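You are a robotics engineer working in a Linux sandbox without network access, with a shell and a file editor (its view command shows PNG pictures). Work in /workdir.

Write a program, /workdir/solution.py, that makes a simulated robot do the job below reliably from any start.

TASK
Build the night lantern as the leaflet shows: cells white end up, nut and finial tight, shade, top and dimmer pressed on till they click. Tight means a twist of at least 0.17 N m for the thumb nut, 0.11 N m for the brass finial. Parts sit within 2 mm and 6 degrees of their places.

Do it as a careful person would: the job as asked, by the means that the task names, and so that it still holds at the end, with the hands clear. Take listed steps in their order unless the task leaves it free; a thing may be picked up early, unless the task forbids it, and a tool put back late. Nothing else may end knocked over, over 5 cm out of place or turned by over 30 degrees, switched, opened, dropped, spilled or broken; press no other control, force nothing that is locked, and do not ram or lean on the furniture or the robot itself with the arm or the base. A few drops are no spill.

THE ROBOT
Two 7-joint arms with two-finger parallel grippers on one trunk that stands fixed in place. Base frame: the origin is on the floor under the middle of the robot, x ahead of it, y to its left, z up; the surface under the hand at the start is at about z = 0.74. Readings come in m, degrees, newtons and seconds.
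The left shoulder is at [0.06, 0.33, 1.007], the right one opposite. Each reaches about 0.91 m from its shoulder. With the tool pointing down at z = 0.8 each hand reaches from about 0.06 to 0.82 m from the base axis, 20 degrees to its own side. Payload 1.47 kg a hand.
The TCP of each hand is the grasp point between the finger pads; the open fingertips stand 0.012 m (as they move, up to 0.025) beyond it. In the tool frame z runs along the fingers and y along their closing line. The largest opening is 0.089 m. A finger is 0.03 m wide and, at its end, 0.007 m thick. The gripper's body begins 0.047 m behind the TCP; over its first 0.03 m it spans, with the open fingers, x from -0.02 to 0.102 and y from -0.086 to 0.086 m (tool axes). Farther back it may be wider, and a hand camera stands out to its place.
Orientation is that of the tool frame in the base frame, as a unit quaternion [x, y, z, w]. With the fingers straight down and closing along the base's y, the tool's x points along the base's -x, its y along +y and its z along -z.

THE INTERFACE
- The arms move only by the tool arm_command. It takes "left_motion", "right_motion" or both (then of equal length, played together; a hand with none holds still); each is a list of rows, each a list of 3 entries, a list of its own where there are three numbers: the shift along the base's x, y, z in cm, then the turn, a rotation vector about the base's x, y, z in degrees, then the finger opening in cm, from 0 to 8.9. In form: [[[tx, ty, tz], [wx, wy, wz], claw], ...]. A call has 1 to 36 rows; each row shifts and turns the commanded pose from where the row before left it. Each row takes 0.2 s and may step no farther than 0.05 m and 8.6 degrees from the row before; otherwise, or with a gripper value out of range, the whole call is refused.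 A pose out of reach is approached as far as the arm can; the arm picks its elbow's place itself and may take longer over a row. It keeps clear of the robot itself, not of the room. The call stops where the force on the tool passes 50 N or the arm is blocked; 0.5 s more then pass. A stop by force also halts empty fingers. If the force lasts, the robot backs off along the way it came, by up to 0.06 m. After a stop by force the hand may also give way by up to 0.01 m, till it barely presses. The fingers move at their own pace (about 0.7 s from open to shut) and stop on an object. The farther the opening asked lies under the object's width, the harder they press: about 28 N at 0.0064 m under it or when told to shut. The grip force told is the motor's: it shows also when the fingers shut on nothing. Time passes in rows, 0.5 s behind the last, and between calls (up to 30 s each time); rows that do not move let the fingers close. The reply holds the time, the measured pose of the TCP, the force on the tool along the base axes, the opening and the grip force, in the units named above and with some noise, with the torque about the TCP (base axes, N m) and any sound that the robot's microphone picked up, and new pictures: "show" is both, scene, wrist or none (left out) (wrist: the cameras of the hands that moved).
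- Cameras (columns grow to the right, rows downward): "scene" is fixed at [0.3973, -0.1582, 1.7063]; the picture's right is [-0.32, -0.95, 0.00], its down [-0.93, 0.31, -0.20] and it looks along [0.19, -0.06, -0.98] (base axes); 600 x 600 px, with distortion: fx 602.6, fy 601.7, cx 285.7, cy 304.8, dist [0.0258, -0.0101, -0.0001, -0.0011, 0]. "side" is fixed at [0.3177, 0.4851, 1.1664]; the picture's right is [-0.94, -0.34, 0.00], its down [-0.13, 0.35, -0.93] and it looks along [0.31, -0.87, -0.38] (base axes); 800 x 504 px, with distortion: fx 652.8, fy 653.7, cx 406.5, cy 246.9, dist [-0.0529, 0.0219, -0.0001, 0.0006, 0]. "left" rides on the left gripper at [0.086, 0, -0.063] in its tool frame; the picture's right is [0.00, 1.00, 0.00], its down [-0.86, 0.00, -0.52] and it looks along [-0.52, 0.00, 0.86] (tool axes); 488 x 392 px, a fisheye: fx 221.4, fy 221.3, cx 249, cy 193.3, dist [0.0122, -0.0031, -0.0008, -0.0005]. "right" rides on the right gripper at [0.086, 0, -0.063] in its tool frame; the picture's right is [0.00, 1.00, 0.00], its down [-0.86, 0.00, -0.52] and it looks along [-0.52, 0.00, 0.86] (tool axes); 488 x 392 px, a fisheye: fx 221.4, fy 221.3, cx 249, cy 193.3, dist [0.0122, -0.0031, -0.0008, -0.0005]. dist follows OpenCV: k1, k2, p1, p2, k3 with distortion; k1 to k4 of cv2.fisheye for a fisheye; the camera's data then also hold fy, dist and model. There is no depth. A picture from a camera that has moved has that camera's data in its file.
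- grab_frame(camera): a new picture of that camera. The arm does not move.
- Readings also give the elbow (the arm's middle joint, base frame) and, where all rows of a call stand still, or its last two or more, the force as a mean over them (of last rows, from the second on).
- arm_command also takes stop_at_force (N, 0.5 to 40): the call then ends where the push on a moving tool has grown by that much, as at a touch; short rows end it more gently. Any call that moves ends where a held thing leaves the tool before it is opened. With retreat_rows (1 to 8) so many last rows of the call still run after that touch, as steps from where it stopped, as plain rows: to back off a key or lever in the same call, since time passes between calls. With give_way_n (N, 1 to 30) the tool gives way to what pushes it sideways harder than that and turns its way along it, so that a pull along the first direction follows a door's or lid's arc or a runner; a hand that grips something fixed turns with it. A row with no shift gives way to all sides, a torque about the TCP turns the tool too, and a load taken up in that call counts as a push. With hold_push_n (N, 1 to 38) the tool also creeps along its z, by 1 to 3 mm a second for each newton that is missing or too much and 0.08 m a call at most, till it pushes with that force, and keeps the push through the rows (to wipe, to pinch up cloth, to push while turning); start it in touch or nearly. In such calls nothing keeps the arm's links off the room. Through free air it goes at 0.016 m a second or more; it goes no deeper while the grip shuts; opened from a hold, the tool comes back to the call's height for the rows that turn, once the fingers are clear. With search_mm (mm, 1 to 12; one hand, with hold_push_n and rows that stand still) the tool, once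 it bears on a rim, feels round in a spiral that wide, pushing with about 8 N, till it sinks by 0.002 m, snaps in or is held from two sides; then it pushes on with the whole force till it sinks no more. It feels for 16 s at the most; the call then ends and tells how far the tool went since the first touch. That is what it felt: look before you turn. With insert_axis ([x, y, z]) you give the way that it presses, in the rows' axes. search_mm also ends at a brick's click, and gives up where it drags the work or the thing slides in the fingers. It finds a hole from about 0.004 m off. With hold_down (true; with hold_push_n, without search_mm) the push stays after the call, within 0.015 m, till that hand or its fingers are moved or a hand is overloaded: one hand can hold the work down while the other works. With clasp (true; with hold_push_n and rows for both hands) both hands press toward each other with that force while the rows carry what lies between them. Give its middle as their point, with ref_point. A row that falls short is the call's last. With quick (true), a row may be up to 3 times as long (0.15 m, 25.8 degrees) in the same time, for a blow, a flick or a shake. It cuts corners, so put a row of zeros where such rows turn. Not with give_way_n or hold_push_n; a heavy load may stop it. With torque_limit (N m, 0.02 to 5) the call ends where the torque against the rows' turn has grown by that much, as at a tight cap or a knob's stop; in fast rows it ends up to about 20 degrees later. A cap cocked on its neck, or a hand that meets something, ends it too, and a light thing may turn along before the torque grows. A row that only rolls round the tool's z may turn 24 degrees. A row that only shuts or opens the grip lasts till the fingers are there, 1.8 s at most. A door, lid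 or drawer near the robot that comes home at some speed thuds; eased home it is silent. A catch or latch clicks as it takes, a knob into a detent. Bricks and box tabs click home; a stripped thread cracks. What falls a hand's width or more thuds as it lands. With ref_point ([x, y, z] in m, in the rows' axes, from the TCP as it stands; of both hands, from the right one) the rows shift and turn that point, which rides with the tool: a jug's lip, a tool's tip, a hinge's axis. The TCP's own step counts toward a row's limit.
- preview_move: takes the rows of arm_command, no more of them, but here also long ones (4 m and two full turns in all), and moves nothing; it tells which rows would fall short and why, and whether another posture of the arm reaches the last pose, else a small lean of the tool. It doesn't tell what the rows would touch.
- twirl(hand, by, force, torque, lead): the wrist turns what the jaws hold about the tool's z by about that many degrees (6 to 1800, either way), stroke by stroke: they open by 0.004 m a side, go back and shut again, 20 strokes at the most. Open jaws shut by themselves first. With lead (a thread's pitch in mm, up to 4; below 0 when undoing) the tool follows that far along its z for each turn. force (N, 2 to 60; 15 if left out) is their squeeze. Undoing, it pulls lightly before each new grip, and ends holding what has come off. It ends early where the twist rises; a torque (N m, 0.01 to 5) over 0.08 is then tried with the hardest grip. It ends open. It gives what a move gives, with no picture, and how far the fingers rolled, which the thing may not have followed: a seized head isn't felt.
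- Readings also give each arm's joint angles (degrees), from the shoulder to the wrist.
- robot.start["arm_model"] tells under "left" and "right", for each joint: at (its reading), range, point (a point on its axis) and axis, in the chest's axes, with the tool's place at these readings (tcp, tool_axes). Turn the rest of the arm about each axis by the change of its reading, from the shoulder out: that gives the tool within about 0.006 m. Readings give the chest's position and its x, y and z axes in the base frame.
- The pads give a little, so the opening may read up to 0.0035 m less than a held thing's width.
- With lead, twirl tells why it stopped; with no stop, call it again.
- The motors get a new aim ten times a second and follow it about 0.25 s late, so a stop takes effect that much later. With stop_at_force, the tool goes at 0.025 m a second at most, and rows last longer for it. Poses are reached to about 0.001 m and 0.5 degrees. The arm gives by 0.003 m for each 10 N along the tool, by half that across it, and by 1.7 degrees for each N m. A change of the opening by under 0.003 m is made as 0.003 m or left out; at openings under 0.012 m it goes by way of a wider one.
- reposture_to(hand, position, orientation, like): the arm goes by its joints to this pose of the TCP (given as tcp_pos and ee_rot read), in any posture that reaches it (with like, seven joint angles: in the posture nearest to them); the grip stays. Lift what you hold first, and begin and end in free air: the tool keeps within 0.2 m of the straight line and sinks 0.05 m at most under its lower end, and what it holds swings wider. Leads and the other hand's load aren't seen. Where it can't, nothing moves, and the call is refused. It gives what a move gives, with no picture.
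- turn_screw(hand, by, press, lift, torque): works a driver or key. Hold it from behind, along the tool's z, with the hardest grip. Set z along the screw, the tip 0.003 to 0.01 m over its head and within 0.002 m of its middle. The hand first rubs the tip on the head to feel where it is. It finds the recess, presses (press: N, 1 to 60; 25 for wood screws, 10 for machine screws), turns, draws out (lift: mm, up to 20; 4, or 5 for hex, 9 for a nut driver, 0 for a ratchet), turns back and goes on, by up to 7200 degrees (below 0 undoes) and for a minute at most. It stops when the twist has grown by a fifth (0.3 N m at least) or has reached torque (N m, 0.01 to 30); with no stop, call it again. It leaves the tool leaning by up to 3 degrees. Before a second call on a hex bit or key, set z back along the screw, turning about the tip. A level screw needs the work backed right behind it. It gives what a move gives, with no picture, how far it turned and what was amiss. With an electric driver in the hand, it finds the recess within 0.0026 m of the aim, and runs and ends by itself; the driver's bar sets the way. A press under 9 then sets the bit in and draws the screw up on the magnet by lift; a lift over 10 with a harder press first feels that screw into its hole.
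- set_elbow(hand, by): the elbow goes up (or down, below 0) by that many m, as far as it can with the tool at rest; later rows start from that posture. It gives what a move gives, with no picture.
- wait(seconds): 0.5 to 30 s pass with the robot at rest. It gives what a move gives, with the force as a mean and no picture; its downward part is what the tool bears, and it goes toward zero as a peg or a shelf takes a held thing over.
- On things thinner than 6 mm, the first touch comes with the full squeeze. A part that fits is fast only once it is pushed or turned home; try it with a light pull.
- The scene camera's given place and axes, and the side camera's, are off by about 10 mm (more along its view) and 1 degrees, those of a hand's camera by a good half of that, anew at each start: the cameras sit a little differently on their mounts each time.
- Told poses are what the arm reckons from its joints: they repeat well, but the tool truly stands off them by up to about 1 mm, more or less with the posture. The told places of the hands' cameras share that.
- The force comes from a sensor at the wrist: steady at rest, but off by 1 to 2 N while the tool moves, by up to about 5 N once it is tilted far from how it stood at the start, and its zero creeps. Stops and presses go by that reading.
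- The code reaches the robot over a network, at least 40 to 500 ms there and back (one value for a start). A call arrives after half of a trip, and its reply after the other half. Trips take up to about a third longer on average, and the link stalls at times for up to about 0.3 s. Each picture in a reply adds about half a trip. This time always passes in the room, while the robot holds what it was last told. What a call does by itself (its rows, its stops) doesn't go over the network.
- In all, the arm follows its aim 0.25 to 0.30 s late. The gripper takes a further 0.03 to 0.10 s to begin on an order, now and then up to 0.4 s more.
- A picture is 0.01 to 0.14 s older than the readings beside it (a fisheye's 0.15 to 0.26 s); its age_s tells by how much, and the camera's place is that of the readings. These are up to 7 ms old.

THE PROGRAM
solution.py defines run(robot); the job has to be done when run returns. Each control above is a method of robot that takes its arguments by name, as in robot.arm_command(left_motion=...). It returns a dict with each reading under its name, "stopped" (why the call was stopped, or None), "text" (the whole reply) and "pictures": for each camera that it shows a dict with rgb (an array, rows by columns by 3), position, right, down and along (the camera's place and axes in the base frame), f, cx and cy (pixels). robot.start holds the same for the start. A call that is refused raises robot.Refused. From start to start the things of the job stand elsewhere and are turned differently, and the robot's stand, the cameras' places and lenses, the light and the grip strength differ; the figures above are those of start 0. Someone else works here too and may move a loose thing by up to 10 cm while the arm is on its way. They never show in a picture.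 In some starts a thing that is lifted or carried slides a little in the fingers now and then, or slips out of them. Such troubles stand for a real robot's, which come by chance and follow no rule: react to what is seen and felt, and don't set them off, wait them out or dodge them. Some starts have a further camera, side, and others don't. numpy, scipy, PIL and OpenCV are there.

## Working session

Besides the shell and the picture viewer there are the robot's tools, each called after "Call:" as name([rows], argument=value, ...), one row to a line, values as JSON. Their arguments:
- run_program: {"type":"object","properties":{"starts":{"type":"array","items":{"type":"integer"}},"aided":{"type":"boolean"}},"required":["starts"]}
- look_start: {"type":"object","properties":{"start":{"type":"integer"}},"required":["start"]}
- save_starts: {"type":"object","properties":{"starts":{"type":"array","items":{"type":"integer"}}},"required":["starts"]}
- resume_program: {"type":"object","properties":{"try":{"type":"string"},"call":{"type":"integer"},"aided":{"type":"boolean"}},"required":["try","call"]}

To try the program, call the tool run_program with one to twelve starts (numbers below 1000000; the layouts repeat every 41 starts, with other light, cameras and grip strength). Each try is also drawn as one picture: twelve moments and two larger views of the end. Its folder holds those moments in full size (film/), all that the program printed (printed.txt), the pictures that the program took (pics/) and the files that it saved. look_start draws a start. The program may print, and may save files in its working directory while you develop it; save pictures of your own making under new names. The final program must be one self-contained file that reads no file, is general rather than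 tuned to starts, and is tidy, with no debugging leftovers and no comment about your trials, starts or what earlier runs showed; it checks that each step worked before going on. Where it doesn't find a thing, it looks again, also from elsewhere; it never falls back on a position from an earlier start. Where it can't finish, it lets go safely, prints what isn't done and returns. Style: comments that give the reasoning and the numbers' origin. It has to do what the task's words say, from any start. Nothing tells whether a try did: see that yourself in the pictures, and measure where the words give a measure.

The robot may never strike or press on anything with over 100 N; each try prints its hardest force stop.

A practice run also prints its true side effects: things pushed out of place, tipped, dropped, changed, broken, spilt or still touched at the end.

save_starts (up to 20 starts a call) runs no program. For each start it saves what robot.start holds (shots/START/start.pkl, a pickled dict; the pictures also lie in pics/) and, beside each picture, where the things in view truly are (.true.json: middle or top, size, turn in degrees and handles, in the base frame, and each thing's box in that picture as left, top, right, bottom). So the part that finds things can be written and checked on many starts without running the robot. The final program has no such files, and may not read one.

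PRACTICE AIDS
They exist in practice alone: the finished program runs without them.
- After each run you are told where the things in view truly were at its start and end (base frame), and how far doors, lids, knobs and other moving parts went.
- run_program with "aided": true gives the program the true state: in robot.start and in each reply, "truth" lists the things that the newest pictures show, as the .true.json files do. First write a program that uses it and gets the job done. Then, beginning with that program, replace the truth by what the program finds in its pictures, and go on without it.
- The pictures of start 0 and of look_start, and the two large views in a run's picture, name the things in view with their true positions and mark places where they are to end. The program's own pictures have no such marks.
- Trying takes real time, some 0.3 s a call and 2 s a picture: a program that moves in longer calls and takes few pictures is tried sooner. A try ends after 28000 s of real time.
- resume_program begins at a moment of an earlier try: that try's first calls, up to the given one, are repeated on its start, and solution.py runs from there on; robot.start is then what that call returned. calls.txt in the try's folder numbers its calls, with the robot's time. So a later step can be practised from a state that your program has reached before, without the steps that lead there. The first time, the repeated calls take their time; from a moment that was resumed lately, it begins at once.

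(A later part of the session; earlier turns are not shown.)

```bash
cd /workdir; cat src/l_build.py
```

```text
# Where to try when a part lands on a rim, in the tool's x and y (mm). The parts have 0.55 to
# 1 mm of play; the fingers centre them along y, so x comes first.
PECKS = [(0, 0), (0.8, 0), (-0.8, 0), (0, 0.8), (0, -0.8), (1.3, 0.7), (-1.3, -0.7), (1.3, -0.7), (-1.3, 0.7)]
TIGHT = {"nut": 0.17, "finial": 0.11}  # N m, as the task gives them
PITCH, TURNS = 1 * MM, 6  # of both threads
LOOSE = ("lower", "let fall")  # parts that only lie in their places
PATIENCE = 10  # troubles in a row with one part before the job is given up


class Builder:
    """Puts the lantern together with the right hand."""

    def __init__(self, robot):
        self.room = Room()
        self.arm, self.left = Arm(robot, "right", self.room), Arm(robot, "left", self.room)
        self.arm.other, self.left.other = self.left, self.arm
        self.scout = Scout(self.arm, [arm.view_in(robot.start) for arm in (self.arm, self.left)])
        self.handler = Handler(self.arm, self.scout)
        self.done = 0  # steps of the leaflet

    @property
    def to_do(self):
        return [name for name, _ in STEPS[self.done:]]

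    def missing(self, name):
        """Whether fewer such parts are known to be on the table than are still needed."""
        return sum(t.name == name for t in self.scout.loose) < self.to_do.count(name)

    def build(self):
        scout, room = self.scout, self.room
        self.left.travel(np.array([0.33, 0.42, 1.08]), tool_axes(270))  # out of the right arm's way
        troubles, look_round = 0, True
        while self.to_do and troubles < PATIENCE:
            name, at = STEPS[self.done]
            self.arm.retries = troubles
            try:
                self.clear_hand()
                if look_round:
                    scout.survey(self.to_do, spread=(1.0, 1.0, 0.6, 1.25)[troubles % 4])
                    note("survey", len(scout.loose), len(self.to_do), self.arm.mount / MM)
                    look_round = False
                if len(scout.lantern) == 1 and not scout.easy(scout.foot.position):
                    self.handler.bring_closer(scout.foot)  # the hand could not work all round it there
                if not (troubles and self.missing(name) and self.resume(name, at)):
                    self.mount(name, at)
                self.done, troubles = self.done + 1, 0
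                room.tallest = SHAPES["shade"].height + 3 * MM  # the foot is no longer a loose thing
            except Trouble as trouble:
                print(f"{name}: {trouble}")
                troubles, look_round = troubles + 1, look_round or isinstance(trouble, Astray)
                if isinstance(trouble, Dropped):
                    scout.fallen.add(name)
                if scout.lantern:  # the part may be left on the lantern, as high as its rim
                    room.things = [t for t in room.things if t in scout.lantern or gap(t, scout.foot) > -0.01]
                    room.unsure = [Thing(name, scout.foot.placed(at * MM + UP * FITS[name].entry))]

    def clear_hand(self):
        """Get the hand empty and up to the height for travel, whatever it was doing."""
        arm = self.arm
        if arm.load is not None and arm.load.name != "foot" and gap(arm.carried(), self.scout.foot) < 0 and self.holds():
            self.room.things.remove(self.handler.let_go())  # pulling harder would lift the lantern
        if arm.load is None and arm.asked == 0:
            arm.grip(arm.opening + RELEASE)
        arm.rise()
        if arm.load is not None:
            self.handler.set_down(arm.position)

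    def withdraw(self):
        """Leave the hand empty and well clear of everything."""
        arm = self.arm
        with suppress(Trouble):
            self.clear_hand()
        with suppress(Trouble):
            if arm.load is not None:  # no good place was found for it: put it down where it is
                arm.rows(-UP * (self.height + 0.01), step=5 * MM, stop_at_force=3)
                self.handler.let_go()
                arm.rise()
        with suppress(Trouble):
            arm.travel(np.array([0.38, self.room.wall + 0.25, 1.05]), tool_axes(arm.side))

    def stances(self, name, at):
        """The (side, offset) pairs with which the fingers keep clear of what is on the lantern."""
        foot = self.scout.foot
        if name == "collar":  # the fingers end beside the dimmer, not on it
            pin = bearing(foot.rotation @ PIN)
            return [(side, 0.0) for side in self.arm.sides() if abs(wrap(side - pin, 180)) < 45]
        if not at.any():
            return [(side, 0.0) for side in self.arm.sides()]
        # Cells and dimmer are held near the fingers' inner edge, away from the other cells and the barrel.
        outward = bearing(foot.rotation @ at)
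        offset, leeway = (7 * MM, (0, 8, -8)) if name == "cell" else (5 * MM, (0, 15, -15, 30, -30))
        return [(outward + flip + degrees, offset if flip else -offset) for flip in (0, 180) for degrees in leeway]

    def plan_stance(self, part, at, offset=None):
        """How the hand stands to hold the part at its place: side, offset, the place above and the joints there."""
        stances = [s for s in self.stances(part.name, at) if offset in (None, s[1])]
        poses = [Handler.grasp(part, side, offset=shift) for side, shift in stances]
        i, top, joints = self.arm.way_down(poses, FITS[part.name].width + FINGER_ROOM, self.scout.lantern + [part])
        return *stances[i], top, joints

    def seated(self, name, at):
        """The part where it belongs. What guides it may itself stand a little off the foot's axis."""
        fit, scout = FITS[name], self.scout
        guide = next(t for t in scout.lantern if t.name == fit.onto)
        return Thing(name, np.r_[guide.placed(at * MM)[:2], TABLE_Z + fit.seat])

    def sight_lantern(self, name, at, side):
        scout, fit = self.scout, FITS[name]
        view = scout.sight(scout.foot, side, scout.foot.placed(at * MM + UP * fit.entry))
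        guide = next(t for t in scout.lantern if t.name == fit.onto)
        if guide is not scout.foot:
            seen = guide.copy()
            contrast = refine(seen, [view], ON_TABLE, [t for t in scout.occluders if t is not guide])
            note("guide", (seen.position - guide.position)[:2] / MM, (seen.position - scout.foot.position)[:2] / MM, contrast)
            if contrast > SEEN:
                guide.position = seen.position
        return view

    def mount(self, name, at):
        """Fetch a part and put it on."""
        arm = self.arm
        note("MOUNT", name)
        self.room.unsure = []
        _, offset, _, _ = self.plan_stance(self.seated(name, at), at)
        self.fetch(name, offset)
        side, _, _, _ = self.plan_stance(self.seated(name, at), at, offset)
        self.sight_lantern(name, at, side)
        seat = self.seated(name, at)
        side, _, top, joints = self.plan_stance(seat, at, offset)
        arm.travel(top, tool_axes(side), joints)
        self.enter(seat)
        self.finish(seat)

    def resume(self, name, at):
        """After a trouble the part may be on the lantern already; then finish it from there."""
        arm, scout, fit = self.arm, self.scout, FITS[name]
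        side = self.stances(name, at)[0][0]
        views = [self.sight_lantern(name, at, side)]
        seat = self.seated(name, at)
        top = seat.position + UP * (fit.entry - fit.seat + seat.shape.height)
        views += [scout.view_from(top + heading(s) * 0.08 + UP * 0.12, [s]) for s in (side, side + 110)]
        part = seat.copy()
        snap(part, views, np.arange(-2 * MM, fit.entry - fit.seat + 4 * MM, MM)[:, None] * np.eye(6)[2], scout.lantern)
        snap(part, views, slides(4 * MM), scout.lantern)
        contrast, share = refine(part, views, np.eye(6)[:5], scout.lantern), coat_share(part, views, scout.lantern)
        note("on lantern", name, (part.position - seat.position) / MM, part.tilt, contrast, share)
        self.room.unsure = []
        if contrast < SEEN or share < 0.25:
            return False
        if fit.finish in LOOSE and np.linalg.norm(part.position - seat.position) < 2.5 * MM:
            scout.lantern.append(seat)
            self.room.things.append(seat)
            return True
        self.room.things.append(part)
        side, offset, top, joints = self.plan_stance(part, at)
        arm.grip(fit.width + FINGER_ROOM)
        arm.travel(top, tool_axes(side), joints)
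        self.handler.take(part, Handler.grasp(part, side, offset=offset)[0])
        if not self.is_in(fit):
            raise Trouble("it lies on the rim")
        self.finish(seat)
        return True

    def finish(self, seat):
        """Take a part that has entered home, and let go of it."""
        arm, finish = self.arm, FITS[seat.name].finish
        {"lower": self.lower, "let fall": self.lower, "press": self.press, "screw": self.screw}[finish](seat)
        part = self.handler.let_go()
        part.position, part.rotation = seat.position, seat.rotation
        arm.rise()
        if finish in LOOSE:  # the others have clicked or got tight
            self.inspect(part)
        self.scout.lantern.append(part)

    def fetch(self, name, offset):
        scout, handler = self.scout, self.handler
        if self.missing(name):
            part = scout.hunt(name, scout.search.blobs(name, 4))
        else:
            part = min((t for t in scout.loose if t.name == name), key=lambda t: np.linalg.norm(t.position - self.arm.model.shoulder))
        for _ in range(4):  # from upside down it takes two turns, and it may topple again
            if part.tilt > 5:
                part = handler.stand_up(part)
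                continue
            try:
                handler.plan_grasp(part, (0,), offset)
            except NoWay:
                part = handler.bring_closer(part)
            else:
                return handler.pick(part, offset=offset)
        raise Trouble("it cannot be taken upright")

    @property
    def height(self):
        """The load's underside above the table."""
        return self.arm.carried().position[2] - TABLE_Z

    def bring(self, point, **options):
        """Move the load's underside to a point."""
        return self.arm.move(point - self.arm.aim_axes @ self.arm.load.position, **options)

    def enter(self, seat):
        """Get the load past the rim that it has to clear."""
        arm, fit = self.arm, FITS[seat.name]
        self.handler.check_slide()
        if not fit.lowest < arm.load.position[2] - tip_reach(fit.width) < fit.highest:
            raise Trouble("it has slid in the fingers")
        entry = seat.position + UP * (fit.entry - fit.seat)
        for x, y in PECKS:
            place = entry + arm.aim_axes @ [x * MM, y * MM, 0]
            if self.bring(place + UP * 0.005, stop_at_force=3)["stopped"]:
                raise Trouble("it met something on the way down")
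            if self.bring(place - UP * 0.005, step=1 * MM, stop_at_force=2.5)["stopped"]:
                if seat.name == "dimmer" and not self.is_in(fit):
                    arm.rows(still=6, hold_push_n=8, search_mm=3)  # this push would tip a wider or taller part in the fingers
                else:
                    arm.rows(still=3, hold_push_n=3)  # a chamfer may still draw it in
            note("peck", x, y, (arm.carried().position - entry) / MM, arm.force)
            if self.is_in(fit):
                return
            arm.go(arm.aim + UP * (fit.entry + 0.007 - self.height))
        raise Trouble("it does not go in")

    def is_in(self, fit):
        """A thread takes hold as soon as it is met; any other part has to sink past its rim."""
        return self.holds() if fit.finish == "screw" else self.height < fit.entry - 0.002

    def holds(self):
        """Whether the load resists a pull of 3.5 N; the foot weighs 8.6 N."""
        arm, before = self.arm, self.height
        for _ in range(20):  # the arm springs by 0.7 mm for each newton, and it may be pushing still
            arm.rows(UP * 1.5 * MM, still=2)
            if self.height > before + 2 * MM or arm.force[2] < -3.5:
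                break
        note("pull", (self.height - before) / MM, self.height / MM, arm.force)
        return self.height < before + 2 * MM

    def lower(self, seat):
        arm, fit = self.arm, FITS[seat.name]
        # Over the collar's seat the palm would meet the post, so the collar falls the last 5 mm.
        end = fit.seat + 0.005 if fit.finish == "let fall" else fit.seat
        arm.rows(UP * (end - self.height - (0.003 if fit.finish == "lower" else 0)), step=3 * MM, stop_at_force=4)
        note("lowered", self.height / MM - end / MM, arm.force)
        if abs(self.height - end) > 0.002:
            raise Trouble("it stopped short of its seat")

    def press(self, seat):
        arm = self.arm
        for force in (12, 18, 24, 30):
            reply = arm.rows(still=6, hold_push_n=force)
            note("press", force, self.height / MM - FITS[seat.name].seat / MM, arm.force, "snap" in reply["text"])
            if "snap" in reply["text"]:
                return
        if not self.holds():  # the click may have come earlier
            raise Trouble("it did not click")

    def screw(self, seat):
        """Run it down in long strokes, then tighten it slowly while pressing the foot onto the table."""
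        arm, turned = self.arm, 0.0
        if arm.roll_room(1, arm.load_width, self.scout.lantern) < 45:
            self.regrip(seat, arm.carried().position[2] - seat.position[2])
        while True:
            reply, degrees = self.stroke(315, hold_push_n=4, torque_limit=0.1)
            turned += degrees
            note("stroke", degrees, turned, self.height / MM, reply["right_moment"], reply["stopped"])
            if reply["stopped"]:
                break
            if turned > 1.5 * TURNS * 360:
                raise Trouble("it turns without getting tight")
            self.regrip(seat, PITCH * max(0, TURNS - turned / 360))
        for push in (14, 18, 22):
            self.regrip(seat, 0)
            reply, degrees = self.stroke(108, step=3, hold_push_n=push, torque_limit=1.5 * TIGHT[seat.name])
            note("tighten", degrees, self.height / MM, reply["right_moment"], reply["stopped"])
            if "torque" in (reply["stopped"] or ""):
                return
        raise Trouble("it does not get tight")

    def stroke(self, most, **options):
        arm = self.arm
        room = arm.roll_room(1, arm.load_width, self.scout.lantern)
        if not room:
            raise NoWay("the wrist has no room to turn")
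        return arm.roll(min(most, room), **options)

    def regrip(self, seat, height):
        """Let go, turn the hand back and take hold again; steps of 45 degrees land on the nut's flats."""
        arm, part = self.arm, self.handler.let_go()
        part.position, part.rotation = seat.position + UP * height, seat.rotation
        arm.go(*Handler.grasp(part, arm.side))
        back = arm.roll_room(-1, arm.asked, self.scout.lantern + [part]) // 45 * 45
        if back:
            arm.roll(-back)
            arm.go(*Handler.grasp(part, arm.side))
        self.handler.close_on(part)

    def inspect(self, part):
        """Look whether a part that has been let go lies in its place."""
        seen, view = part.copy(), self.arm.look()
        others = [t for t in self.room.things if t is not part]
        snap(seen, [view], np.arange(-4, 20)[:, None] * MM * np.eye(6)[2], others)
        contrast = refine(seen, [view], np.eye(6)[[2]], others)
        note("inspect", part.name, (seen.position - part.position)[2] / MM, contrast)
        if contrast < SEEN or seen.position[2] > part.position[2] + 3 * MM:
            raise Trouble("it does not lie in its place")


def run(robot):
    builder = Builder(robot)
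    try:
        builder.build()
    except Trouble as trouble:
        print(trouble)
    finally:
        builder.withdraw()
    print(f"Not done: {', '.join(builder.to_do)}." if builder.to_do else "The lantern is built.")
```

```bash
cd /workdir; ls runs | tail -20; cat dev/fake.py; cat dev/devtail.py dev/logger.py dev/x7.py; cat /tmp/ed.py /tmp/tr.py dev/showlog.py
```

```text
014_start6
014_start8
015_start13
015_start14
015_start20
015_start24
015_start25
015_start27
015_start28
016_start11
016_start16
017_start11
017_start17
017_start2
017_start6
018_start11
019_start16
019_start18
020_start22
020_start5
"""kinematic stand-in for the robot: tests planning and logic only"""
import sys; sys.path.insert(0,'/workdir/dev')
import lib
from lib import *
import time,copy
def base_clutter():
    try: return pickle.load(open('/tmp/clutter.pkl','rb'))
    except Exception:
        s,st,views,mount=load_views('/workdir/runs/016_start16',8); T=things_of(truth(s))
        for slack in(0.02,0.008,0,0): calibrate(views,T,slack)
        room=Room(); room.chart(views); room.explain(T); r=(room.clutter,room.front,room.wall,origin(s)); pickle.dump(r,open('/tmp/clutter.pkl','wb')); return r
def origin(s):
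    T={t['name']:t['centre'] for t in truth(s)}
    return np.array(T['anchor winch'][:2]) if 'anchor winch' in T else np.array(T['foremast'][:2])-[0.1,0]
class Fake:
    class Refused(Exception): pass
    def __init__(self,s):
        self.start=start(s); self.s=s; self.state={k:v for k,v in self.start.items() if k!='pictures'}; self.t=0; self.log=[]; self.turned=0; self.last={'time_s':0}
    def reply(self,stopped=None,text=''):
        self.log.append(0); self.last={'time_s':self.t}; return dict(self.state,stopped=stopped,text=text,right_moment=0,pictures=self.start['pictures'])
    def set(self,h,q,p,R):
        self.state.update({h+'_tcp_pos':p,h+'_ee_rot':Rotation.from_matrix(R).as_quat(),h+'_joint angles':q})
    def reposture_to(self,hand,position,orientation,like):
        self.t+=1.5+np.abs(np.array(like)-self.state[hand+'_joint angles']).max()/70
        self.set(hand,np.array(like),np.array(position),Rotation.from_quat(orientation).as_matrix()); return self.reply()
    def arm_command(self,right_motion,show=None,stop_at_force=None,hold_push_n=None,torque_limit=None,search_mm=None):
        arm=self.b.arm; p,R,q=arm.position.copy(),arm.axes,arm.joints; stopped=None; text=''
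        assert 1<=len(right_motion)<=36
        for sh,w,c in right_motion:
            assert np.linalg.norm(sh)<=5 and (np.linalg.norm(w)<=8.6 or np.linalg.norm(w)<=24 and not any(sh)) and 0<=c<=8.9001
            p=p+np.array(sh)/100; R=turn(np.radians(w))@R; self.t+=max(0.2,np.linalg.norm(sh)/2.5 if stop_at_force else 0)
            if arm.load is not None:
                f=FITS[arm.load.name]; under=p+R@arm.load.position; on=arm.load.name!='foot' and np.linalg.norm((under-self.b.scout.foot.position)[:2])<0.05
                floor=TABLE_Z+(f.seat+{'press':0.0014,'screw':0.006}.get(f.finish,0) if on else 0)
                if stop_at_force and sh[2]<0 and under[2]<floor: p[2]+=floor-under[2]; stopped='touch'
                if sh[2]>0 and f.finish=='screw' and on: p[2]-=sh[2]/100; self.turned=0
                if torque_limit:
                    self.turned+=np.linalg.norm(w)
                    if self.turned>2160+(70 if torque_limit>0.12 else 0): stopped='torque'
                if hold_push_n and hold_push_n>=18: text='snap'
            q=arm.model.follow(q,p,R,2)[-1]
            if not arm.model.within(q,3) and not 28<q[3]<166 or np.linalg.norm(arm.model.forward(q)[2]-p)>0.002: print('   SHORT',q,p)
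            if stopped: break
        self.t+=0.8; self.set('right',q,p,R)
        if c>0: self.state['right_gripper_width']=c/100
        elif arm.load is None:
            tip=p+R[:,2]*0.022; near=[t for t in self.b.room.things if np.linalg.norm((t.position-tip)[:2])<0.03 and (t not in self.b.scout.lantern or len(self.b.scout.lantern)==1)]
            self.state['right_gripper_width']=FITS[near[0].name if near else self.b.to_do[0]].width
        return self.reply(stopped,text)
def fake_survey(self,names,spread=1.0):
    if self.lantern: print('   resurvey'); self.tour(spread); return
    s=self.arm.robot.s; clutter,front,wall,o=base_clutter(); d=origin(s)-o
    self.room.clutter=cv2.warpAffine(clutter,np.float32([[1,0,round(d[1]/0.002)],[0,1,round(d[0]/0.002)]]),clutter.shape[::-1],flags=cv2.INTER_NEAREST,borderMode=cv2.BORDER_REPLICATE)
    self.room.maps={}; self.room.front,self.room.wall=front+d[0],true_wall(s)+0.003
    T=things_of(truth(s)); self.room.things=T; self.lantern=[t for t in T if t.name=='foot']; self.tour(spread); self.measure_foot()
def fake_measure(self,views=(),fit_camera=False):
    for side in sorted((210,330,90),key=self.arm.wrist_turn): self.overhead(self.foot.position+UP*0.047,side)
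Scout.survey=fake_survey; Scout.measure_foot=fake_measure
lib.coat_share=lambda *a: 0; lib.snap=lambda *a,**k: 0.3; lib.refine=lambda *a,**k: 0.3
_bare=Scout.is_bare; Scout.is_bare=lambda self,spot,radius,side: bool(self.overhead(spot+UP*0.04,side))
Arm.view_in=lambda self,reply: View(reply['pictures'][self.hand],self.mount,(self.position,self.axes,self.opening)) if 'arm_model' in reply and 'stopped' not in reply or not self.robot.log else 1
_over=Scout.overhead
def over(self,point,side):
    v=_over(self,point,side); eye=self.arm.position+self.arm.axes@CAMERA; off=np.linalg.norm((eye-point)[:2])
    if off>0.02: events.append(f'oblique {off*1e3:.0f}')
    return v
Scout.overhead=over
def note(*a):
    if a[0]=='grip' and (a[3] or a[1]=='foot'): events.append(f'{a[1]} lean {a[3]}')
    if a[0]=='stroke': strokes.append(round(a[1]))
lib.note=note
def trial(s):
    global events,strokes
    events=[];strokes=[]; rb=Fake(s); t0=time.process_time(); b=rb.b=Builder(rb)
    try: b.build(); b.withdraw()
    except Trouble as e: print('   END',e)
    print(s,'left',b.to_do,'calls',len(rb.log),'t',round(rb.t),'cpu',round(time.process_time()-t0,1),'strokes',len(strokes),events,flush=True)
if __name__=='__main__':
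    for s in sys.argv[1:]: trial(int(s))

np.set_printoptions(precision=2,suppress=True,linewidth=200)
_R=[None]; _tags=[]
def note(*a):
    r=_R[0]
    if r is None: return
    f=lambda x: round(float(x),2) if isinstance(x,(float,np.floating)) else [f(y) for y in x] if isinstance(x,(list,tuple)) else x[:40] if isinstance(x,str) else x
    _tags.append((' '.join(str(x) for x in a[:2] if isinstance(x,str)),len(r.log)))
    with open('notes.txt','a') as o: print(len(r.log),round(r.last['time_s']),*[f(x) for x in a],file=o)
_print=print
def print(*a,**k):
    if not k: note('PRINT',*[str(x)[i:i+40] for x in a for i in range(0,len(str(x)),40)])
    _print(*a,**k)
_run=run if 'run' in globals() else job
def run(robot):
    robot=_R[0]=Logged(robot)
    try: _run(robot)
    except Exception: traceback.print_exc(); open('notes.txt','a').write(traceback.format_exc())
    robot.save(); pickle.dump(_tags,open('tags.pkl','wb'))


import pickle, traceback, time as _time
class Logged:
    """dev only: records calls and replies"""
    def __init__(self, robot):
        self._robot, self.start, self.Refused, self.log = robot, robot.start, robot.Refused, []
        self.truth = robot.start.get('truth'); self.last = robot.start
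    def __getattr__(self, name):
        def call(**kw):
            try: r = getattr(self._robot, name)(**kw)
            except self.Refused as e:
                self.log.append((name, kw, str(e))); raise
            self.log.append((name, kw, r))
            if r.get('truth'): self.truth = r['truth']
            if 'time_s' in r: self.last = r
            return r
        return call
    def save(self):
        pickle.dump((self.start, self.log), open('log.pkl', 'wb'))

# dev: the real job, with some parts dropped on the way
_fetch=Builder.fetch
_NAMES={'cell':'green cell','barrel':'battery barrel','filter':'amber filter','nut':'thumb nut','shade':'lantern shade','top':'lantern top','finial':'brass finial','dimmer':'dimmer cap','collar':'brass collar','plate':'light plate','foot':'lantern foot'}
_drops=[None]
def fetch(self,name,offset):
    arm=self.arm
    if _drops[0] is None:
        y=arm.robot.start['right_tcp_pos']; _drops[0]=list(DROPS(arm.robot)); _drops.append(np.random.default_rng(int(abs(y[0])*1e4)))
    _fetch(self,name,offset)
    if name in _drops[0]:
        rng=_drops[1]
        for k in range(30):
            way=heading(rng.uniform(0,360)); spot=self.room.middle+[rng.uniform(-0.12,0.12),rng.uniform(-0.17,0.15),0]
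            if gap(Thing(name,spot),self.scout.foot)<0.05: continue
            ax=tool_axes(arm.side); ps=[arm.above(spot+way*d+UP*0.05,ax,0.07) for d in(-0.07,-0.03,0,0.03,0.07)]
            p=ps[0].copy(); p[2]=max(q[2] for q in ps)
            if arm.posture(p,ax) is None or arm.posture(p+way*0.14,ax) is None: continue
            try: arm.travel(p,ax)
            except NoWay: continue
            _drops[0].remove(name); w=(arm.load_width+0.02)*100
            note('INDUCE',name,spot/MM)
            arm.call('arm_command',right_motion=[[(way*3.5).tolist(),[0,0,0],0]]+[[(way*3.5).tolist(),[0,0,0],w]]*3+[[[0,0,0],[0,0,0],w]]*2+[[[0,0,0],[0,0,0],0]]*6)
Builder.fetch=fetch
_examine=Scout.examine
def examine(self,name,spot,axis=UP):
    r=_examine(self,name,spot,axis)
    T=self.arm.robot.truth
    if T:
        T=T['things'] if isinstance(T,dict) else T
        c=sorted([t for t in T if t['name']==_NAMES[name]],key=lambda t:np.linalg.norm(np.array(t['centre'][:2])-spot[:2]))
        if c: note('   true',[x*1000 for x in c[0]['centre']],c[0].get('tilt'),c[0]['yaw'])
    return r
Scout.examine=examine
def DROPS(robot):
    T=robot.truth; T=T['things'] if isinstance(T,dict) else T
    f=[t['centre'] for t in T if t['name']=='lantern foot'][0]
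    return ['cell','dimmer','dimmer','nut','shade','finial'] if f[0]>0.55 else ['cell','barrel','collar','plate','filter','top']
def sub(f,a,b,n=1):
    f='/workdir/'+f; s=open(f).read(); assert a in s,(f,a); open(f,'w').write(s.replace(a,b,n))
def cut(f,a,b,new):
    f='/workdir/'+f; s=open(f).read(); i=s.index(a); j=s.index(b,i) if b else len(s); open(f,'w').write(s[:i]+new+s[j:])
import pickle,sys,numpy as np
st,log=pickle.load(open(f'/workdir/runs/{sys.argv[1]}/log.pkl','rb')); a,b=int(sys.argv[2]),int(sys.argv[3]); names=sys.argv[4].split(',')
last=None
for i,(n,kw,r) in enumerate(log,1):
    if isinstance(r,str) or not a<=i<=b: continue
    snd=[l for l in r.get('text','').split('\n') if 'sound' in l.lower() or 'heard' in l.lower()]
    if snd: print(i,snd)
    if r.get('truth') and r.get('pictures'):
        T=r['truth']; T=T['things'] if isinstance(T,dict) else T
        s=[(t['name'].split()[-1],t['centre'],t.get('tilt'),t['yaw']) for t in T if any(x in t['name'] for x in names)]
        if s!=last: print(i,r['time_s'],s)
        last=s
import pickle,sys,numpy as np
from scipy.spatial.transform import Rotation as Rot
np.set_printoptions(precision=2,suppress=True,linewidth=220,sign=' ')
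st,log=pickle.load(open(f'/workdir/runs/{sys.argv[1]}/log.pkl','rb'))
a,b=int(sys.argv[2]),int(sys.argv[3]); h=sys.argv[4] if len(sys.argv)>4 else 'right'
prev=st
for i,(n,kw,r) in enumerate(log,1):
    if isinstance(r,str) or 'time_s' not in r:
        if a<=i<=b: print(i,n,r if isinstance(r,str) else '')
        continue
    if a<=i<=b:
        p=np.array(r[h+'_tcp_pos'])*1e3; d=p-np.array(prev[h+'_tcp_pos'])*1e3
        dr=(Rot.from_quat(r[h+'_ee_rot'])*Rot.from_quat(prev[h+'_ee_rot']).inv()).as_rotvec(degrees=True)
        if n=='arm_command' and h+'_motion' in kw:
            m=kw[h+'_motion']; s=np.sum([x[0] for x in m],0)*10.; w=np.sum([x[1] for x in m],0)*1.
            print(i,'rows',len(m),'ask',s,w,'got',d,dr,'at',p,np.array(r[h+'_contact_force']),{k:v for k,v in kw.items() if 'motion' not in k} or '',(r['stopped'] or '')[:20])
        elif n=='reposture_to': print(i,n,'err',p-np.array(kw['position'])*1e3,'at',p,r[h+'_joint angles'])
        else: print(i,n,kw,'got',d,dr,'at',p)
    prev=r
```

```bash
cd /workdir; grep -n -i -A40 "MOUNT nut" runs/020_start22/notes.txt | head -90; echo ======; grep -n -A70 "MOUNT finial" runs/020_start22/notes.txt | head -130
```

```text
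======
```

```bash
cd /workdir; for r in 017_start11 017_start2 019_start16 019_start18 020_start5; do echo "== $r"; grep -E "peck|pull|stroke|tighten|MOUNT (nut|finial)|PRINT" runs/$r/notes.txt | awk '/MOUNT (nut|finial)/{p=1} p' | grep -v "^$" | head -60; done
```

```text
== 017_start11
219 360 MOUNT nut
234 383 peck 0 0 [ 0.29 -0.55 -3.9 ] [-2.1 -1.   3.4]
235 384 pull False 83.1 [ 0.6 -0.4 -1.9]
239 388 peck 0.8 0 [-0.9   0.08 -0.4 ] [-2.1 -1.2  3.3]
240 390 pull False 87.9 [-0.3 -0.6 -0.1]
244 394 peck -0.8 0 [0.6  0.18 0.8 ] [-1.6 -0.6  3.7]
245 396 pull False 88.5 [-0.2 -0.2  0. ]
249 400 peck 0 0.8 [-0.2   1.08  0.6 ] [-1.5 -0.6  3.5]
250 401 pull False 88.3 [-0.4 -0.4 -0.4]
254 405 peck 0 -0.8 [-0.3  -0.72  0.2 ] [-2.1 -0.4  3.3]
255 407 pull False 87.7 [-0.7 -0.4  0.1]
259 411 peck 1.3 0.7 [-1.76 -0.44 -3.3 ] [-4.5 -2.4  3.6]
260 413 pull False 83.7 [-2.2 -1.9  1.1]
264 417 peck -1.3 -0.7 [2.18 0.74 0.6 ] [-1.7 -0.4  3.6]
265 419 pull False 88.6 [-0.3 -0.2 -0.6]
269 423 peck 1.3 -0.7 [ 0.2  -1.92  0.7 ] [-1.1 -0.4  3.5]
270 424 pull False 88.3 [-0.2 -0.2 -0.4]
274 428 peck -1.3 0.7 [-0.4   1.88  0.6 ] [-1.6 -0.5  3.3]
275 430 pull False 88.3 [-0.4 -0.3 -0.3]
275 430 PRINT nut: it does not go in
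276 432 pull False 91.7 [-0.1  0.  -0.3]
291 453 MOUNT nut
305 474 peck 0 0 [-0.61 -0.34 -4.2 ] [-4.1 -2.   3.7]
306 475 pull False 82.8 [-1.8 -2.1 -1.5]
310 480 peck 0.8 0 [ 1.15  0.04 -0.2 ] [-1.5 -0.2  3.7]
311 481 pull False 88.5 [ 0.  -0.3 -0.1]
315 486 peck -0.8 0 [-0.15 -0.16 -0.1 ] [-1.4 -0.3  3.7]
316 487 pull False 87.5 [-0.3 -0.2 -0.4]
320 492 peck 0 0.8 [-0.55 -0.26 -0.1 ] [-1.3 -0.4  4. ]
321 493 pull False 88.3 [ 0.  -0.4 -0.1]
325 498 peck 0 -0.8 [0.15 0.94 0.  ] [-1.3 -0.2  3.8]
326 499 pull False 87.4 [ 0.1 -0.3 -0.4]
330 503 peck 1.3 0.7 [ 0.75 -1.96  0.1 ] [-1.2 -0.4  3.5]
331 505 pull False 87.7 [ 0.2 -0.1 -0.4]
335 509 peck -1.3 -0.7 [-0.35  1.94  0.1 ] [-1.5 -0.2  3.8]
336 511 pull False 88.1 [ 0.1 -0.1 -0.2]
340 515 peck 1.3 -0.7 [ 1.45 -0.96  0.2 ] [-1.3 -0.1  3.4]
341 517 pull False 87.7 [-0.2 -0.2 -0.5]
345 521 peck -1.3 0.7 [-1.95  0.74 -0.7 ] [-1.7 -0.3  3.3]
346 523 pull False 86.7 [-0.2 -0.1 -0.4]
346 523 PRINT nut: it does not go in
347 524 pull False 89.5 [-0.2 -0.4 -0.7]
363 547 MOUNT nut
378 568 peck 0 0 [ 0.   -0.37 -3.9 ] [-2.9 -1.   4.7]
379 569 pull True 83.2 [-0.2 -0.4  0.1]
380 572 stroke 225.52 225.52 82.2 [0.07, 0.02, 0.02] None
386 584 stroke 315.03 540.56 81.28 [0.08, 0.08, 0.02] None
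392 596 stroke 314.7 855.26 80.5 [0.03, 0.06, 0.02] None
398 607 stroke 315.03 1170.29 79.23 [0.03, -0.01, 0.02] None
404 619 stroke 315.04 1485.32 78.25 [0.11, 0.09, 0.03] None
410 631 stroke 315.03 1800.36 77.57 [0.12, 0.06, 0.01] None
416 642 stroke 315.16 2115.52 76.7 [0.08, 0.05, 0.03] None
422 651 stroke 41.02 2156.53 76.93 [-0.01, -0.02, -0.02] stopped in row 3 (right hand): the torqu
428 663 tighten 59.5 75.9 [0.05, 0.0, -0.09] stopped in row 21 (right hand): the torq
446 688 peck 0 0 [-0.21  0.05 -4.6 ] [ 0.2 -0.3  0.8]
465 715 peck 0 0 [-0.37 -0.1  -4.1 ] [-0.5 -0.5  1.8]
480 743 PRINT top: the top slipped out of the fingers
519 814 peck 0 0 [ 0.21 -0.33 -4.7 ] [-0.3 -0.3  0.8]
523 819 MOUNT finial
553 870 peck 0 0 [ 1.05 -0.21 -1.8 ] [ 3.2 -1.   2.6]
== 017_start2
210 377 MOUNT nut
225 399 peck 0 0 [ 0.46 -0.96 -4.3 ] [-2.8 -1.9  3.3]
226 401 pull False 82.7 [-0.6 -2.5 -1.1]
230 406 peck 0.8 0 [ 0.23  1.44 -0.4 ] [-1.6  0.2  3.4]
231 408 pull False 87.4 [-0.4  0.1 -0.3]
235 412 peck -0.8 0 [-0.67 -0.66 -0.3 ] [-1.7  0.1  3.5]
236 414 pull False 87.5 [-0.5  0.1 -0.2]
240 418 peck 0 0.8 [ 0.33 -0.56 -0.4 ] [-1.7  0.2  3.4]
241 420 pull False 87.7 [-0.6  0.2 -0.4]
245 425 peck 0 -0.8 [-0.37  0.54 -0.5 ] [-1.5  0.   3.5]
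246 426 pull False 87.4 [-0.4  0.  -0.3]
250 431 peck 1.3 0.7 [ 1.83 -0.76 -0.2 ] [-1.7  0.2  3.5]
251 432 pull False 87.6 [-0.5  0.1 -0.4]
255 437 peck -1.3 -0.7 [-1.54  1.51 -1.1 ] [-1.7  0.6  3.1]
256 439 pull False 86.7 [-0.4  0.1 -0.2]
260 443 peck 1.3 -0.7 [ 1.53  0.74 -0.4 ] [-1.6  0.3  3.4]
261 445 pull False 87.3 [-0.4  0.2 -0.4]
265 449 peck -1.3 0.7 [-1.27 -1.06 -0.3 ] [-1.7  0.2  3.4]
266 451 pull False 87.4 [-0.4  0.1 -0.3]
266 451 PRINT nut: it does not go in
267 453 pull False 90.7 [-0.4  0.2 -0.3]
283 475 MOUNT nut
298 498 peck 0 0 [ 0.87 -0.15 -3.31] [1.2 0.  4.5]
299 500 pull True 83.69 [0.6 0.  0.8]
300 504 stroke 292.18 292.18 82.79 [-0.09, 0.03, 0.01] None
306 515 stroke 315.1 607.28 81.09 [-0.06, -0.01, 0.02] None
312 527 stroke 315.22 922.5 80.21 [-0.16, 0.06, 0.01] None
318 539 stroke 315.1 1237.6 79.64 [-0.15, 0.06, 0.02] None
324 551 stroke 315.23 1552.83 78.96 [0.01, 0.03, 0.01] None
330 564 stroke 314.99 1867.82 77.59 [-0.17, 0.1, 0.01] None
336 576 stroke 305.57 2173.39 76.72 [0.05, -0.02, 0.01] stopped in row 14 (right hand): the torq
342 591 tighten 58.92 75.6 [-0.01, -0.01, -0.13] stopped in row 22 (right hand): the torq
361 618 peck 0 0 [-0.16 -0.26 -5.3 ] [0.2 0.1 0.4]
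395 674 peck 0 0 [-0.28  0.04 -4.  ] [-0.4  0.   1.2]
416 707 peck 0 0 [ 0.39 -0.42 -4.5 ] [-0.3  0.2  0.1]
421 714 MOUNT finial
436 736 peck 0 0 [ 0.16  0.25 -0.78] [-0.6  0.1  2.9]
437 738 pull False 148.22 [ 0.2  0.  -1.4]
441 743 peck 0.8 0 [ 0.2  -0.03 -0.48] [-3.8  0.4  2.7]
442 745 pull True 148.52 [-1.6  0.1 -0.1]
443 747 stroke 180.46 180.46 148.02 [0.04, 0.02, 0.02] None
449 759 stroke 315.19 495.65 145.79 [0.01, -0.03, 0.01] None
455 770 stroke 314.97 810.62 144.72 [0.0, 0.02, 0.01] None
461 782 stroke 315.1 1125.72 143.95 [-0.06, 0.15, 0.0] None
467 794 stroke 314.94 1440.65 142.97 [0.04, 0.05, 0.01] None
473 805 stroke 314.86 1755.51 142.09 [0.0, -0.07, 0.01] None
479 816 stroke 315.54 2071.05 141.32 [0.01, 0.04, 0.01] None
485 825 stroke 77.38 2148.43 141.15 [-0.06, -0.04, -0.09] stopped in row 5 (right hand): the torqu
491 836 tighten 37.37 139.9 [-0.06, -0.02, -0.08] stopped in row 14 (right hand): the torq
494 839 PRINT to do []
== 019_start16
== 019_start18
== 020_start5
507 1112 MOUNT nut
518 1142 PRINT nut: the nut slipped out of the fingers
542 1189 MOUNT nut
565 1238 peck 0 0 [ 0.09 -0.8   0.21] [-2.3 -1.6  4.7]
569 1243 pull 3.2 90.41 [ 0.9  0.1 -1.4]
573 1248 peck 0.8 0 [-0.11 -1.5  -2.59] [-1.9 -1.9  4.8]
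577 1254 pull 4.0 88.41 [ 0.9  0.2 -1.3]
581 1259 peck -0.8 0 [-0.12  2.29  1.51] [-0.1  0.3  2.9]
585 1264 pull 3.7 92.21 [ 0.8  0.4 -1.3]
589 1270 peck 0 0.8 [-0.21 -1.3  -2.69] [-0.3 -2.3  6. ]
594 1276 pull 3.3 87.61 [ 1.   0.2 -1.2]
598 1281 peck 0 -0.8 [-0.01 -0.4   0.31] [ 0.2 -1.8  2.4]
601 1285 pull 3.3 90.61 [ 1.2  0.  -1.2]
605 1290 peck 1.3 0.7 [-0.46 -1.26 -2.59] [ 0.  -2.  -0.3]
607 1293 pull 2.5 86.91 [-0.1 -2.2 -2.2]
611 1298 peck -1.3 -0.7 [0.68 2.89 1.41] [-0.8  0.1  3.1]
614 1302 pull 2.1 90.51 [ 0.7  0.2 -1.3]
618 1306 peck 1.3 -0.7 [ 0.98 -1.71  0.61] [-0.9  0.2  3.1]
622 1312 pull 3.5 91.11 [ 1.3  0.3 -1.2]
626 1317 peck -1.3 0.7 [-0.93  0.7   1.61] [-0.2  0.2  2.9]
629 1321 pull 2.1 90.71 [ 0.9  0.3 -1.2]
630 1322 PRINT nut: it does not go in
632 1324 pull 2.9 96.91 [ 1.   0.4 -1.2]
644 1347 MOUNT nut
662 1386 peck 0 0 [0.35 0.33 0.1 ] [-0.5  0.3  3.6]
665 1390 pull 2.2 89.3 [ 1.   0.4 -1. ]
669 1395 peck 0.8 0 [-0.45  0.33  0.  ] [ 0.  -0.1  3. ]
673 1400 pull 2.9 89.9 [ 0.9  0.5 -1.2]
677 1406 peck -0.8 0 [ 0.74 -1.23 -1.  ] [ 0.5 -1.6  2.8]
681 1411 pull 3.8 89.8 [ 0.8  0.7 -0.9]
685 1417 peck 0 0.8 [0.85 0.83 0.  ] [-1.2  0.1  4.7]
688 1420 pull 2.3 89.3 [ 1.1  0.8 -1.1]
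692 1427 peck 0 -0.8 [ 0.18 -1.62 -4.  ] [-2.2 -1.5  3.5]
695 1432 pull 2.2 85.2 [ 2.8  0.7 -1.6]
699 1438 peck 1.3 0.7 [-0.85  1.83  0.3 ] [-0.5  0.2  3.5]
703 1443 pull 3.5 90.8 [ 1.   0.7 -0.8]
707 1449 peck -1.3 -0.7 [ 1.18 -1.12 -1.3 ] [-1.7 -1.3  3.4]
710 1453 pull 2.5 88.2 [ 1.1  0.6 -0.8]
714 1458 peck 1.3 -0.7 [-0.43 -0.85 -0.8 ] [ 1.8 -0.5  3.3]
717 1462 pull 2.3 88.5 [ 1.1  0.7 -0.9]
721 1468 peck -1.3 0.7 [1.42 1.05 0.1 ] [-0.4  0.4  3.6]
724 1472 pull 2.9 90.0 [ 1.3  0.9 -0.7]
725 1473 PRINT nut: it does not go in
727 1475 pull 2.4 96.3 [ 1.1  0.3 -0.9]
737 1497 MOUNT nut
754 1525 peck 0 0 [ 0.48 -0.31 -0.6 ] [-0.9 -0.1  3.2]
757 1529 pull 2.2 88.6 [ 1.1  0.4 -0.6]
761 1534 peck 0.8 0 [-0.28 -0.73 -1.5 ] [ 0.3 -0.8  4.6]
765 1540 pull 4.0 89.5 [ 1.   0.6 -0.7]
769 1545 peck -0.8 0 [ 0.35  1.08 -0.2 ] [-0.3 -0.1  3.8]
773 1550 pull 4.3 91.1 [ 1.2  0.8 -0.8]
777 1556 peck 0 0.8 [ 0.35  1.48 -0.1 ] [-0.2  0.3  3.6]
781 1561 pull 3.8 90.7 [ 1.   0.5 -0.7]
785 1567 peck 0 -0.8 [-0.41 -0.75 -1.4 ] [-0.6 -0.1  3. ]
789 1572 pull 4.0 89.6 [ 1.2  0.7 -0.8]
793 1578 peck 1.3 0.7 [-1.55  1.48 -0.3 ] [-0.2  0.3  3.4]
796 1582 pull 3.0 89.7 [ 1.3  0.6 -0.6]
800 1587 peck -1.3 -0.7 [ 1.47 -0.79 -0.  ] [0.4 1.3 3. ]
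803 1590 pull 2.6 89.6 [ 1.2  1.  -0.9]
807 1597 peck 1.3 -0.7 [-0.79 -1.7  -4.  ] [ 0.9 -2.2  3.5]
```

```bash
cd /workdir; sed -n '/^807 /,$p' runs/020_start5/notes.txt | grep -vE "sight|guide|grip|in hand" | head -150
```

```text
807 1597 peck 1.3 -0.7 [-0.79 -1.7  -4.  ] [ 0.9 -2.2  3.5]
811 1602 pull 4.4 87.4 [ 1.   0.7 -0.6]
815 1608 peck -1.3 0.7 [ 1.35  1.38 -0.1 ] [-0.3  0.3  3.6]
818 1611 pull 2.2 89.1 [ 1.   0.5 -0.7]
819 1612 PRINT nut: it does not go in
821 1615 pull 3.3 97.3 [ 1.   0.7 -0.7]
826 1623 bare 421 0
832 1635 set down nut 0.15 0.16 -0.0
833 1636 MOUNT nut
847 1661 peck 0 0 [ 0.33 -0.2  -4.  ] [-0.6  0.6  3.7]
850 1665 pull 3.0 86.0 [ 1.1  0.6 -0.7]
854 1672 peck 0.8 0 [-0.11 -0.19 -4.1 ] [ 1.7 -0.3  5. ]
858 1677 pull 3.8 86.7 [ 1.2  0.7 -0.8]
862 1683 peck -0.8 0 [-0.17  0.29 -3.8 ] [-0.3 -0.4  3.5]
865 1687 pull 2.0 85.2 [ 1.2  0.7 -0.5]
869 1693 peck 0 0.8 [-0.27  0.3  -3.9 ] [-0.8  0.3  3.5]
872 1697 pull 2.1 85.2 [ 1.3  0.9 -0.7]
876 1703 peck 0 -0.8 [-0.43  0.28 -4.1 ] [-0.6  0.8  0.3]
878 1705 pull 3.6 86.5 [ 1.2  0.9 -0.5]
882 1711 peck 1.3 0.7 [-0.39  0.16 -4.1 ] [1.  3.1 3.3]
886 1717 pull 3.8 86.7 [ 1.1  0.9 -0.9]
890 1722 peck -1.3 -0.7 [ 0.91 -0.44 -0.3 ] [-1.   0.9  3.5]
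893 1726 pull 2.7 89.4 [ 0.9  1.2 -0.3]
897 1732 peck 1.3 -0.7 [-0.59 -0.34 -3.6 ] [ 1.2  3.4 -0.5]
899 1734 pull 2.4 85.8 [ 0.6  3.2 -1.5]
903 1740 peck -1.3 0.7 [ 0.83  0.29 -0.6 ] [-0.8  0.5  3.3]
907 1745 pull 3.6 90.0 [ 1.2  0.9 -0.7]
908 1746 PRINT nut: it does not go in
910 1748 pull 2.5 96.3 [ 1.2  0.9 -0.7]
914 1757 bare 421 0
919 1768 set down nut -0.26 0.16 0.5
920 1770 MOUNT nut
934 1804 peck 0 0 [-0.03 -1.07 -4.2 ] [-2.2 -1.4  3.9]
937 1808 pull 3.4 86.2 [ 1.1  0.3 -0.2]
941 1813 peck 0.8 0 [-0.23  1.64 -0.  ] [-0.2  0.6  3.7]
944 1817 pull 2.9 89.9 [ 0.8  0.9 -0.7]
948 1823 peck -0.8 0 [-0.17 -1.02 -4.1 ] [0.3 0.7 2.3]
951 1827 pull 3.0 85.9 [ 1.4  0.7 -0.6]
955 1833 peck 0 0.8 [ 1.03  0.08 -1.1 ] [-0.4  0.3  3.3]
958 1836 pull 3.4 89.3 [ 1.4  0.7 -0.7]
962 1842 peck 0 -0.8 [-0.17 -0.91 -3.9 ] [ 1.9 -1.6  3.4]
966 1847 pull 3.4 86.5 [ 1.3  0.4 -0.4]
970 1853 peck 1.3 0.7 [ 0.73  2.97 -0.  ] [-0.2  0.8  3.7]
974 1858 pull 4.1 91.1 [ 1.3  1.2 -0.3]
978 1864 peck -1.3 -0.7 [-0.22 -0.38 -4.1 ] [1.4 2.6 3.6]
982 1869 pull 3.7 86.6 [ 1.6  0.8 -0.4]
986 1876 peck 1.3 -0.7 [-0.37 -0.42 -4.1 ] [ 1.1 -1.1  5. ]
989 1880 pull 0.2 83.1 [ 4.9 -1.  -3.9]
990 1883 stroke 269.95 269.95 81.9 [-0.01, 0.16, 0.03] None
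997 1897 stroke 314.94 584.89 80.85 [-0.13, 0.21, 0.01] None
1004 1910 stroke 314.64 899.53 80.18 [-0.13, 0.24, 0.0] None
1011 1924 stroke 314.71 1214.23 79.2 [-0.13, 0.25, 0.03] None
1018 1938 stroke 315.09 1529.32 78.63 [-0.04, 0.29, 0.03] None
1025 1951 stroke 315.08 1844.4 77.55 [-0.1, 0.28, 0.03] None
1032 1965 stroke 314.97 2159.37 76.88 [-0.09, 0.3, 0.06] None
1039 1976 stroke 23.52 2182.89 77.0 [-0.15, 0.2, -0.06] stopped in row 2 (right hand): the torqu
1045 1988 tighten 59.5 76.1 [-0.17, 0.29, -0.14] stopped in row 22 (right hand): the torq
1047 1990 MOUNT filter
1061 2013 peck 0 0 [-0.21 -0.08 -5.1 ] [ 1.7  0.8 -0.2]
1062 2014 lowered -0.2 [ 1.7  0.8 -0.2]
1065 2017 inspect filter -0.03 0.33
1065 2017 MOUNT shade
1075 2036 INDUCE shade [646.07 -39.39 740.  ]
1076 2040 PRINT shade: the shade slipped out of the fing ers
1093 2063 survey 2 3 [ -0.71   2.75   4.81  -2.01   7.54 -11.51]
1100 2088 on lantern shade [-1.38 -1.44 -0.51] 1.38 0.19 0.35
1104 2100 PRINT shade: the fingers did not close on the  shade
1127 2130 survey 2 3 [ -0.71   2.75   4.81  -2.01   7.54 -11.51]
1135 2149 on lantern shade [-0.52 -0.08 -0.89] 2.73 0.13 0.34
1135 2149 MOUNT shade
1143 2163 examine shade [636.13 -33.5  766.  ] 0.0 0.0 0.41
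1143 2163    true [635.0, -35.0, 766.0] 0 -165.0
1159 2212 peck 0 0 [ 0.3  -0.23 -4.2 ] [1.3 0.7 1.4]
1160 2214 press 12 0.6 [-1.2  0.7 10.8] False
1161 2216 press 18 0.5 [-3.9  0.8 17.9] False
1162 2218 press 24 -0.9 [-8.8  0.7 23.5] True
1165 2222 MOUNT top
1180 2247 peck 0 0 [ 0.29  0.18 -4.6 ] [ 1.6  0.5 -0.7]
1181 2249 press 12 -0.5 [-0.9  0.5  9.9] True
1184 2253 MOUNT finial
1194 2270 INDUCE finial [546.91 -17.02 740.  ]
1195 2274 PRINT finial: the finial slipped out of the fi ngers
1214 2300 survey 0 1 [ -0.71   2.75   4.81  -2.01   7.54 -11.51]
1220 2315 on lantern finial [-3.6   2.91 -3.29] 5.77 0.18 0.0
1220 2315 MOUNT finial
1228 2331 examine finial [636.4    9.51 751.94] 77.0 -171.09 0.19
1228 2331    true [635.0, 8.0, 752.0] 74 -88.0
1253 2392 PRINT finial: the finial slipped out of the fi ngers
1275 2425 survey 0 1 [ -0.71   2.75   4.81  -2.01   7.54 -11.51]
1281 2441 on lantern finial [ 4.07 -0.01 -1.68] 5.28 0.07 0.0
1281 2441 MOUNT finial
1289 2455 examine finial [659.5   29.87 751.94] 77.0 -9.45 0.16
1289 2455    true [659.0, 29.0, 752.0] 74 113.0
1317 2517 bare 437 0
1322 2525 bare 437 0
1327 2533 bare 437 0
1333 2545 set down finial 59.99 17.18 3.08
1344 2568 examine finial [585.78  30.83 754.1 ] 0.0 0.0 0.32
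1344 2568    true [586.0, 30.0, 754.0] 0 -156.0
1359 2610 peck 0 0 [-0.42  0.47 -0.7 ] [-0.6  1.7  4.6]
1363 2616 pull 3.4 151.7 [ 1.6  1.7 -1.9]
1367 2621 peck 0.8 0 [ 0.32 -1.93  2.8 ] [0.1 1.  4.1]
1370 2624 pull 2.1 153.9 [ 1.4  1.5 -1.6]
1374 2630 peck -0.8 0 [ 0.18  0.73 -0.7 ] [-1.1  2.   2.6]
1377 2634 pull 2.5 150.8 [ 0.8  1.7 -1.7]
1381 2640 peck 0 0.8 [-0.13  0.79 -0.6 ] [0.2 1.8 3.1]
1384 2644 pull 2.2 150.6 [ 1.6  1.4 -1.5]
1388 2648 peck 0 -0.8 [ 0.71 -1.11  3.1 ] [0.9 1.2 2.7]
1392 2654 pull 3.3 155.4 [ 1.5  1.4 -1.8]
1396 2659 peck 1.3 0.7 [-0.96  0.22 -0.8 ] [0.8 2.5 2.7]
1399 2663 pull 2.6 150.8 [ 1.4  2.  -2.1]
1403 2668 peck -1.3 -0.7 [ 1.57 -0.01  2.9 ] [0.9 1.6 2.5]
1407 2673 pull 3.6 155.5 [ 1.3  1.4 -1.9]
1411 2677 peck 1.3 -0.7 [-0.09 -1.61  2.7 ] [0.5 1.1 2.7]
1414 2681 pull 2.6 154.3 [ 1.2  1.7 -2.2]
1418 2686 peck -1.3 0.7 [-0.33  1.09 -0.9 ] [0.4 1.1 2.4]
1422 2692 pull 3.4 151.5 [ 1.1  1.1 -1.7]
1423 2693 PRINT finial: it does not go in
1425 2695 pull 3.1 159.0 [ 1.2  1.5 -2. ]
1429 2706 bare 437 0
1434 2713 set down finial 0.02 0.16 70.5
1446 2738 examine finial [600.35 -60.06 754.1 ] 0.0 0.0 0.02
1446 2738    true [598.0, -64.0, 824.0] 0 24.0
1446 2738 PRINT finial: the finial is not to be seen
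1463 2766 survey 0 1 [ -0.71   2.75   4.81  -2.01   7.54 -11.51]
1470 2784 on lantern finial [-2.36  2.1  -1.48] 4.86 0.12 0.31
1470 2784 MOUNT finial
1479 2809 examine finial [588.37 -89.05 751.94] 77.0 69.53 0.0
1479 2809    true [598.0, -64.0, 824.0] 0 24.0
1495 2845 PRINT finial: the finial is not to be seen
1511 2871 survey 0 1 [ -0.71   2.75   4.81  -2.01   7.54 -11.51]
1517 2886 on lantern finial [-2.22  1.72 -0.97] 1.32 0.1 0.39
1517 2886 MOUNT finial
1527 2907 examine finial [587.14 -89.57 751.94] 77.0 58.69 0.0
1527 2907    true [598.0, -64.0, 824.0] 0 24.0
1545 2943 PRINT finial: the finial is not to be seen
1566 2976 survey 0 1 [ -0.71   2.75   4.81  -2.01   7.54 -11.51]
1573 2996 on lantern finial [-1.15  1.62 -0.98] 5.97 0.12 0.34
1573 2996 MOUNT finial
1591 3030 PRINT finial: the finial is not to be seen
1608 3058 survey 0 1 [ -0.71   2.75   4.81  -2.01   7.54 -11.51]
1616 3080 on lantern finial [-0.78 -1.22  4.49] 3.45 0.1 0.28
1616 3080 MOUNT finial
1626 3104 examine finial [ 661.68 -174.34  754.1 ] 0.0 0.0 0.0
1626 3104    true [598.0, -64.0, 824.0] 0 24.0
1635 3124 examine finial [ 448.71 -193.13  754.1 ] 0.0 0.0 0.0
1635 3124    true [598.0, -64.0, 824.0] 0 24.0
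1647 3152 PRINT finial: the finial is not to be seen
1666 3186 survey 0 1 [ -0.71   2.75   4.81  -2.01   7.54 -11.51]
1673 3202 on lantern finial [-3.77 -2.46 -0.91] 1.64 0.11 0.31
```

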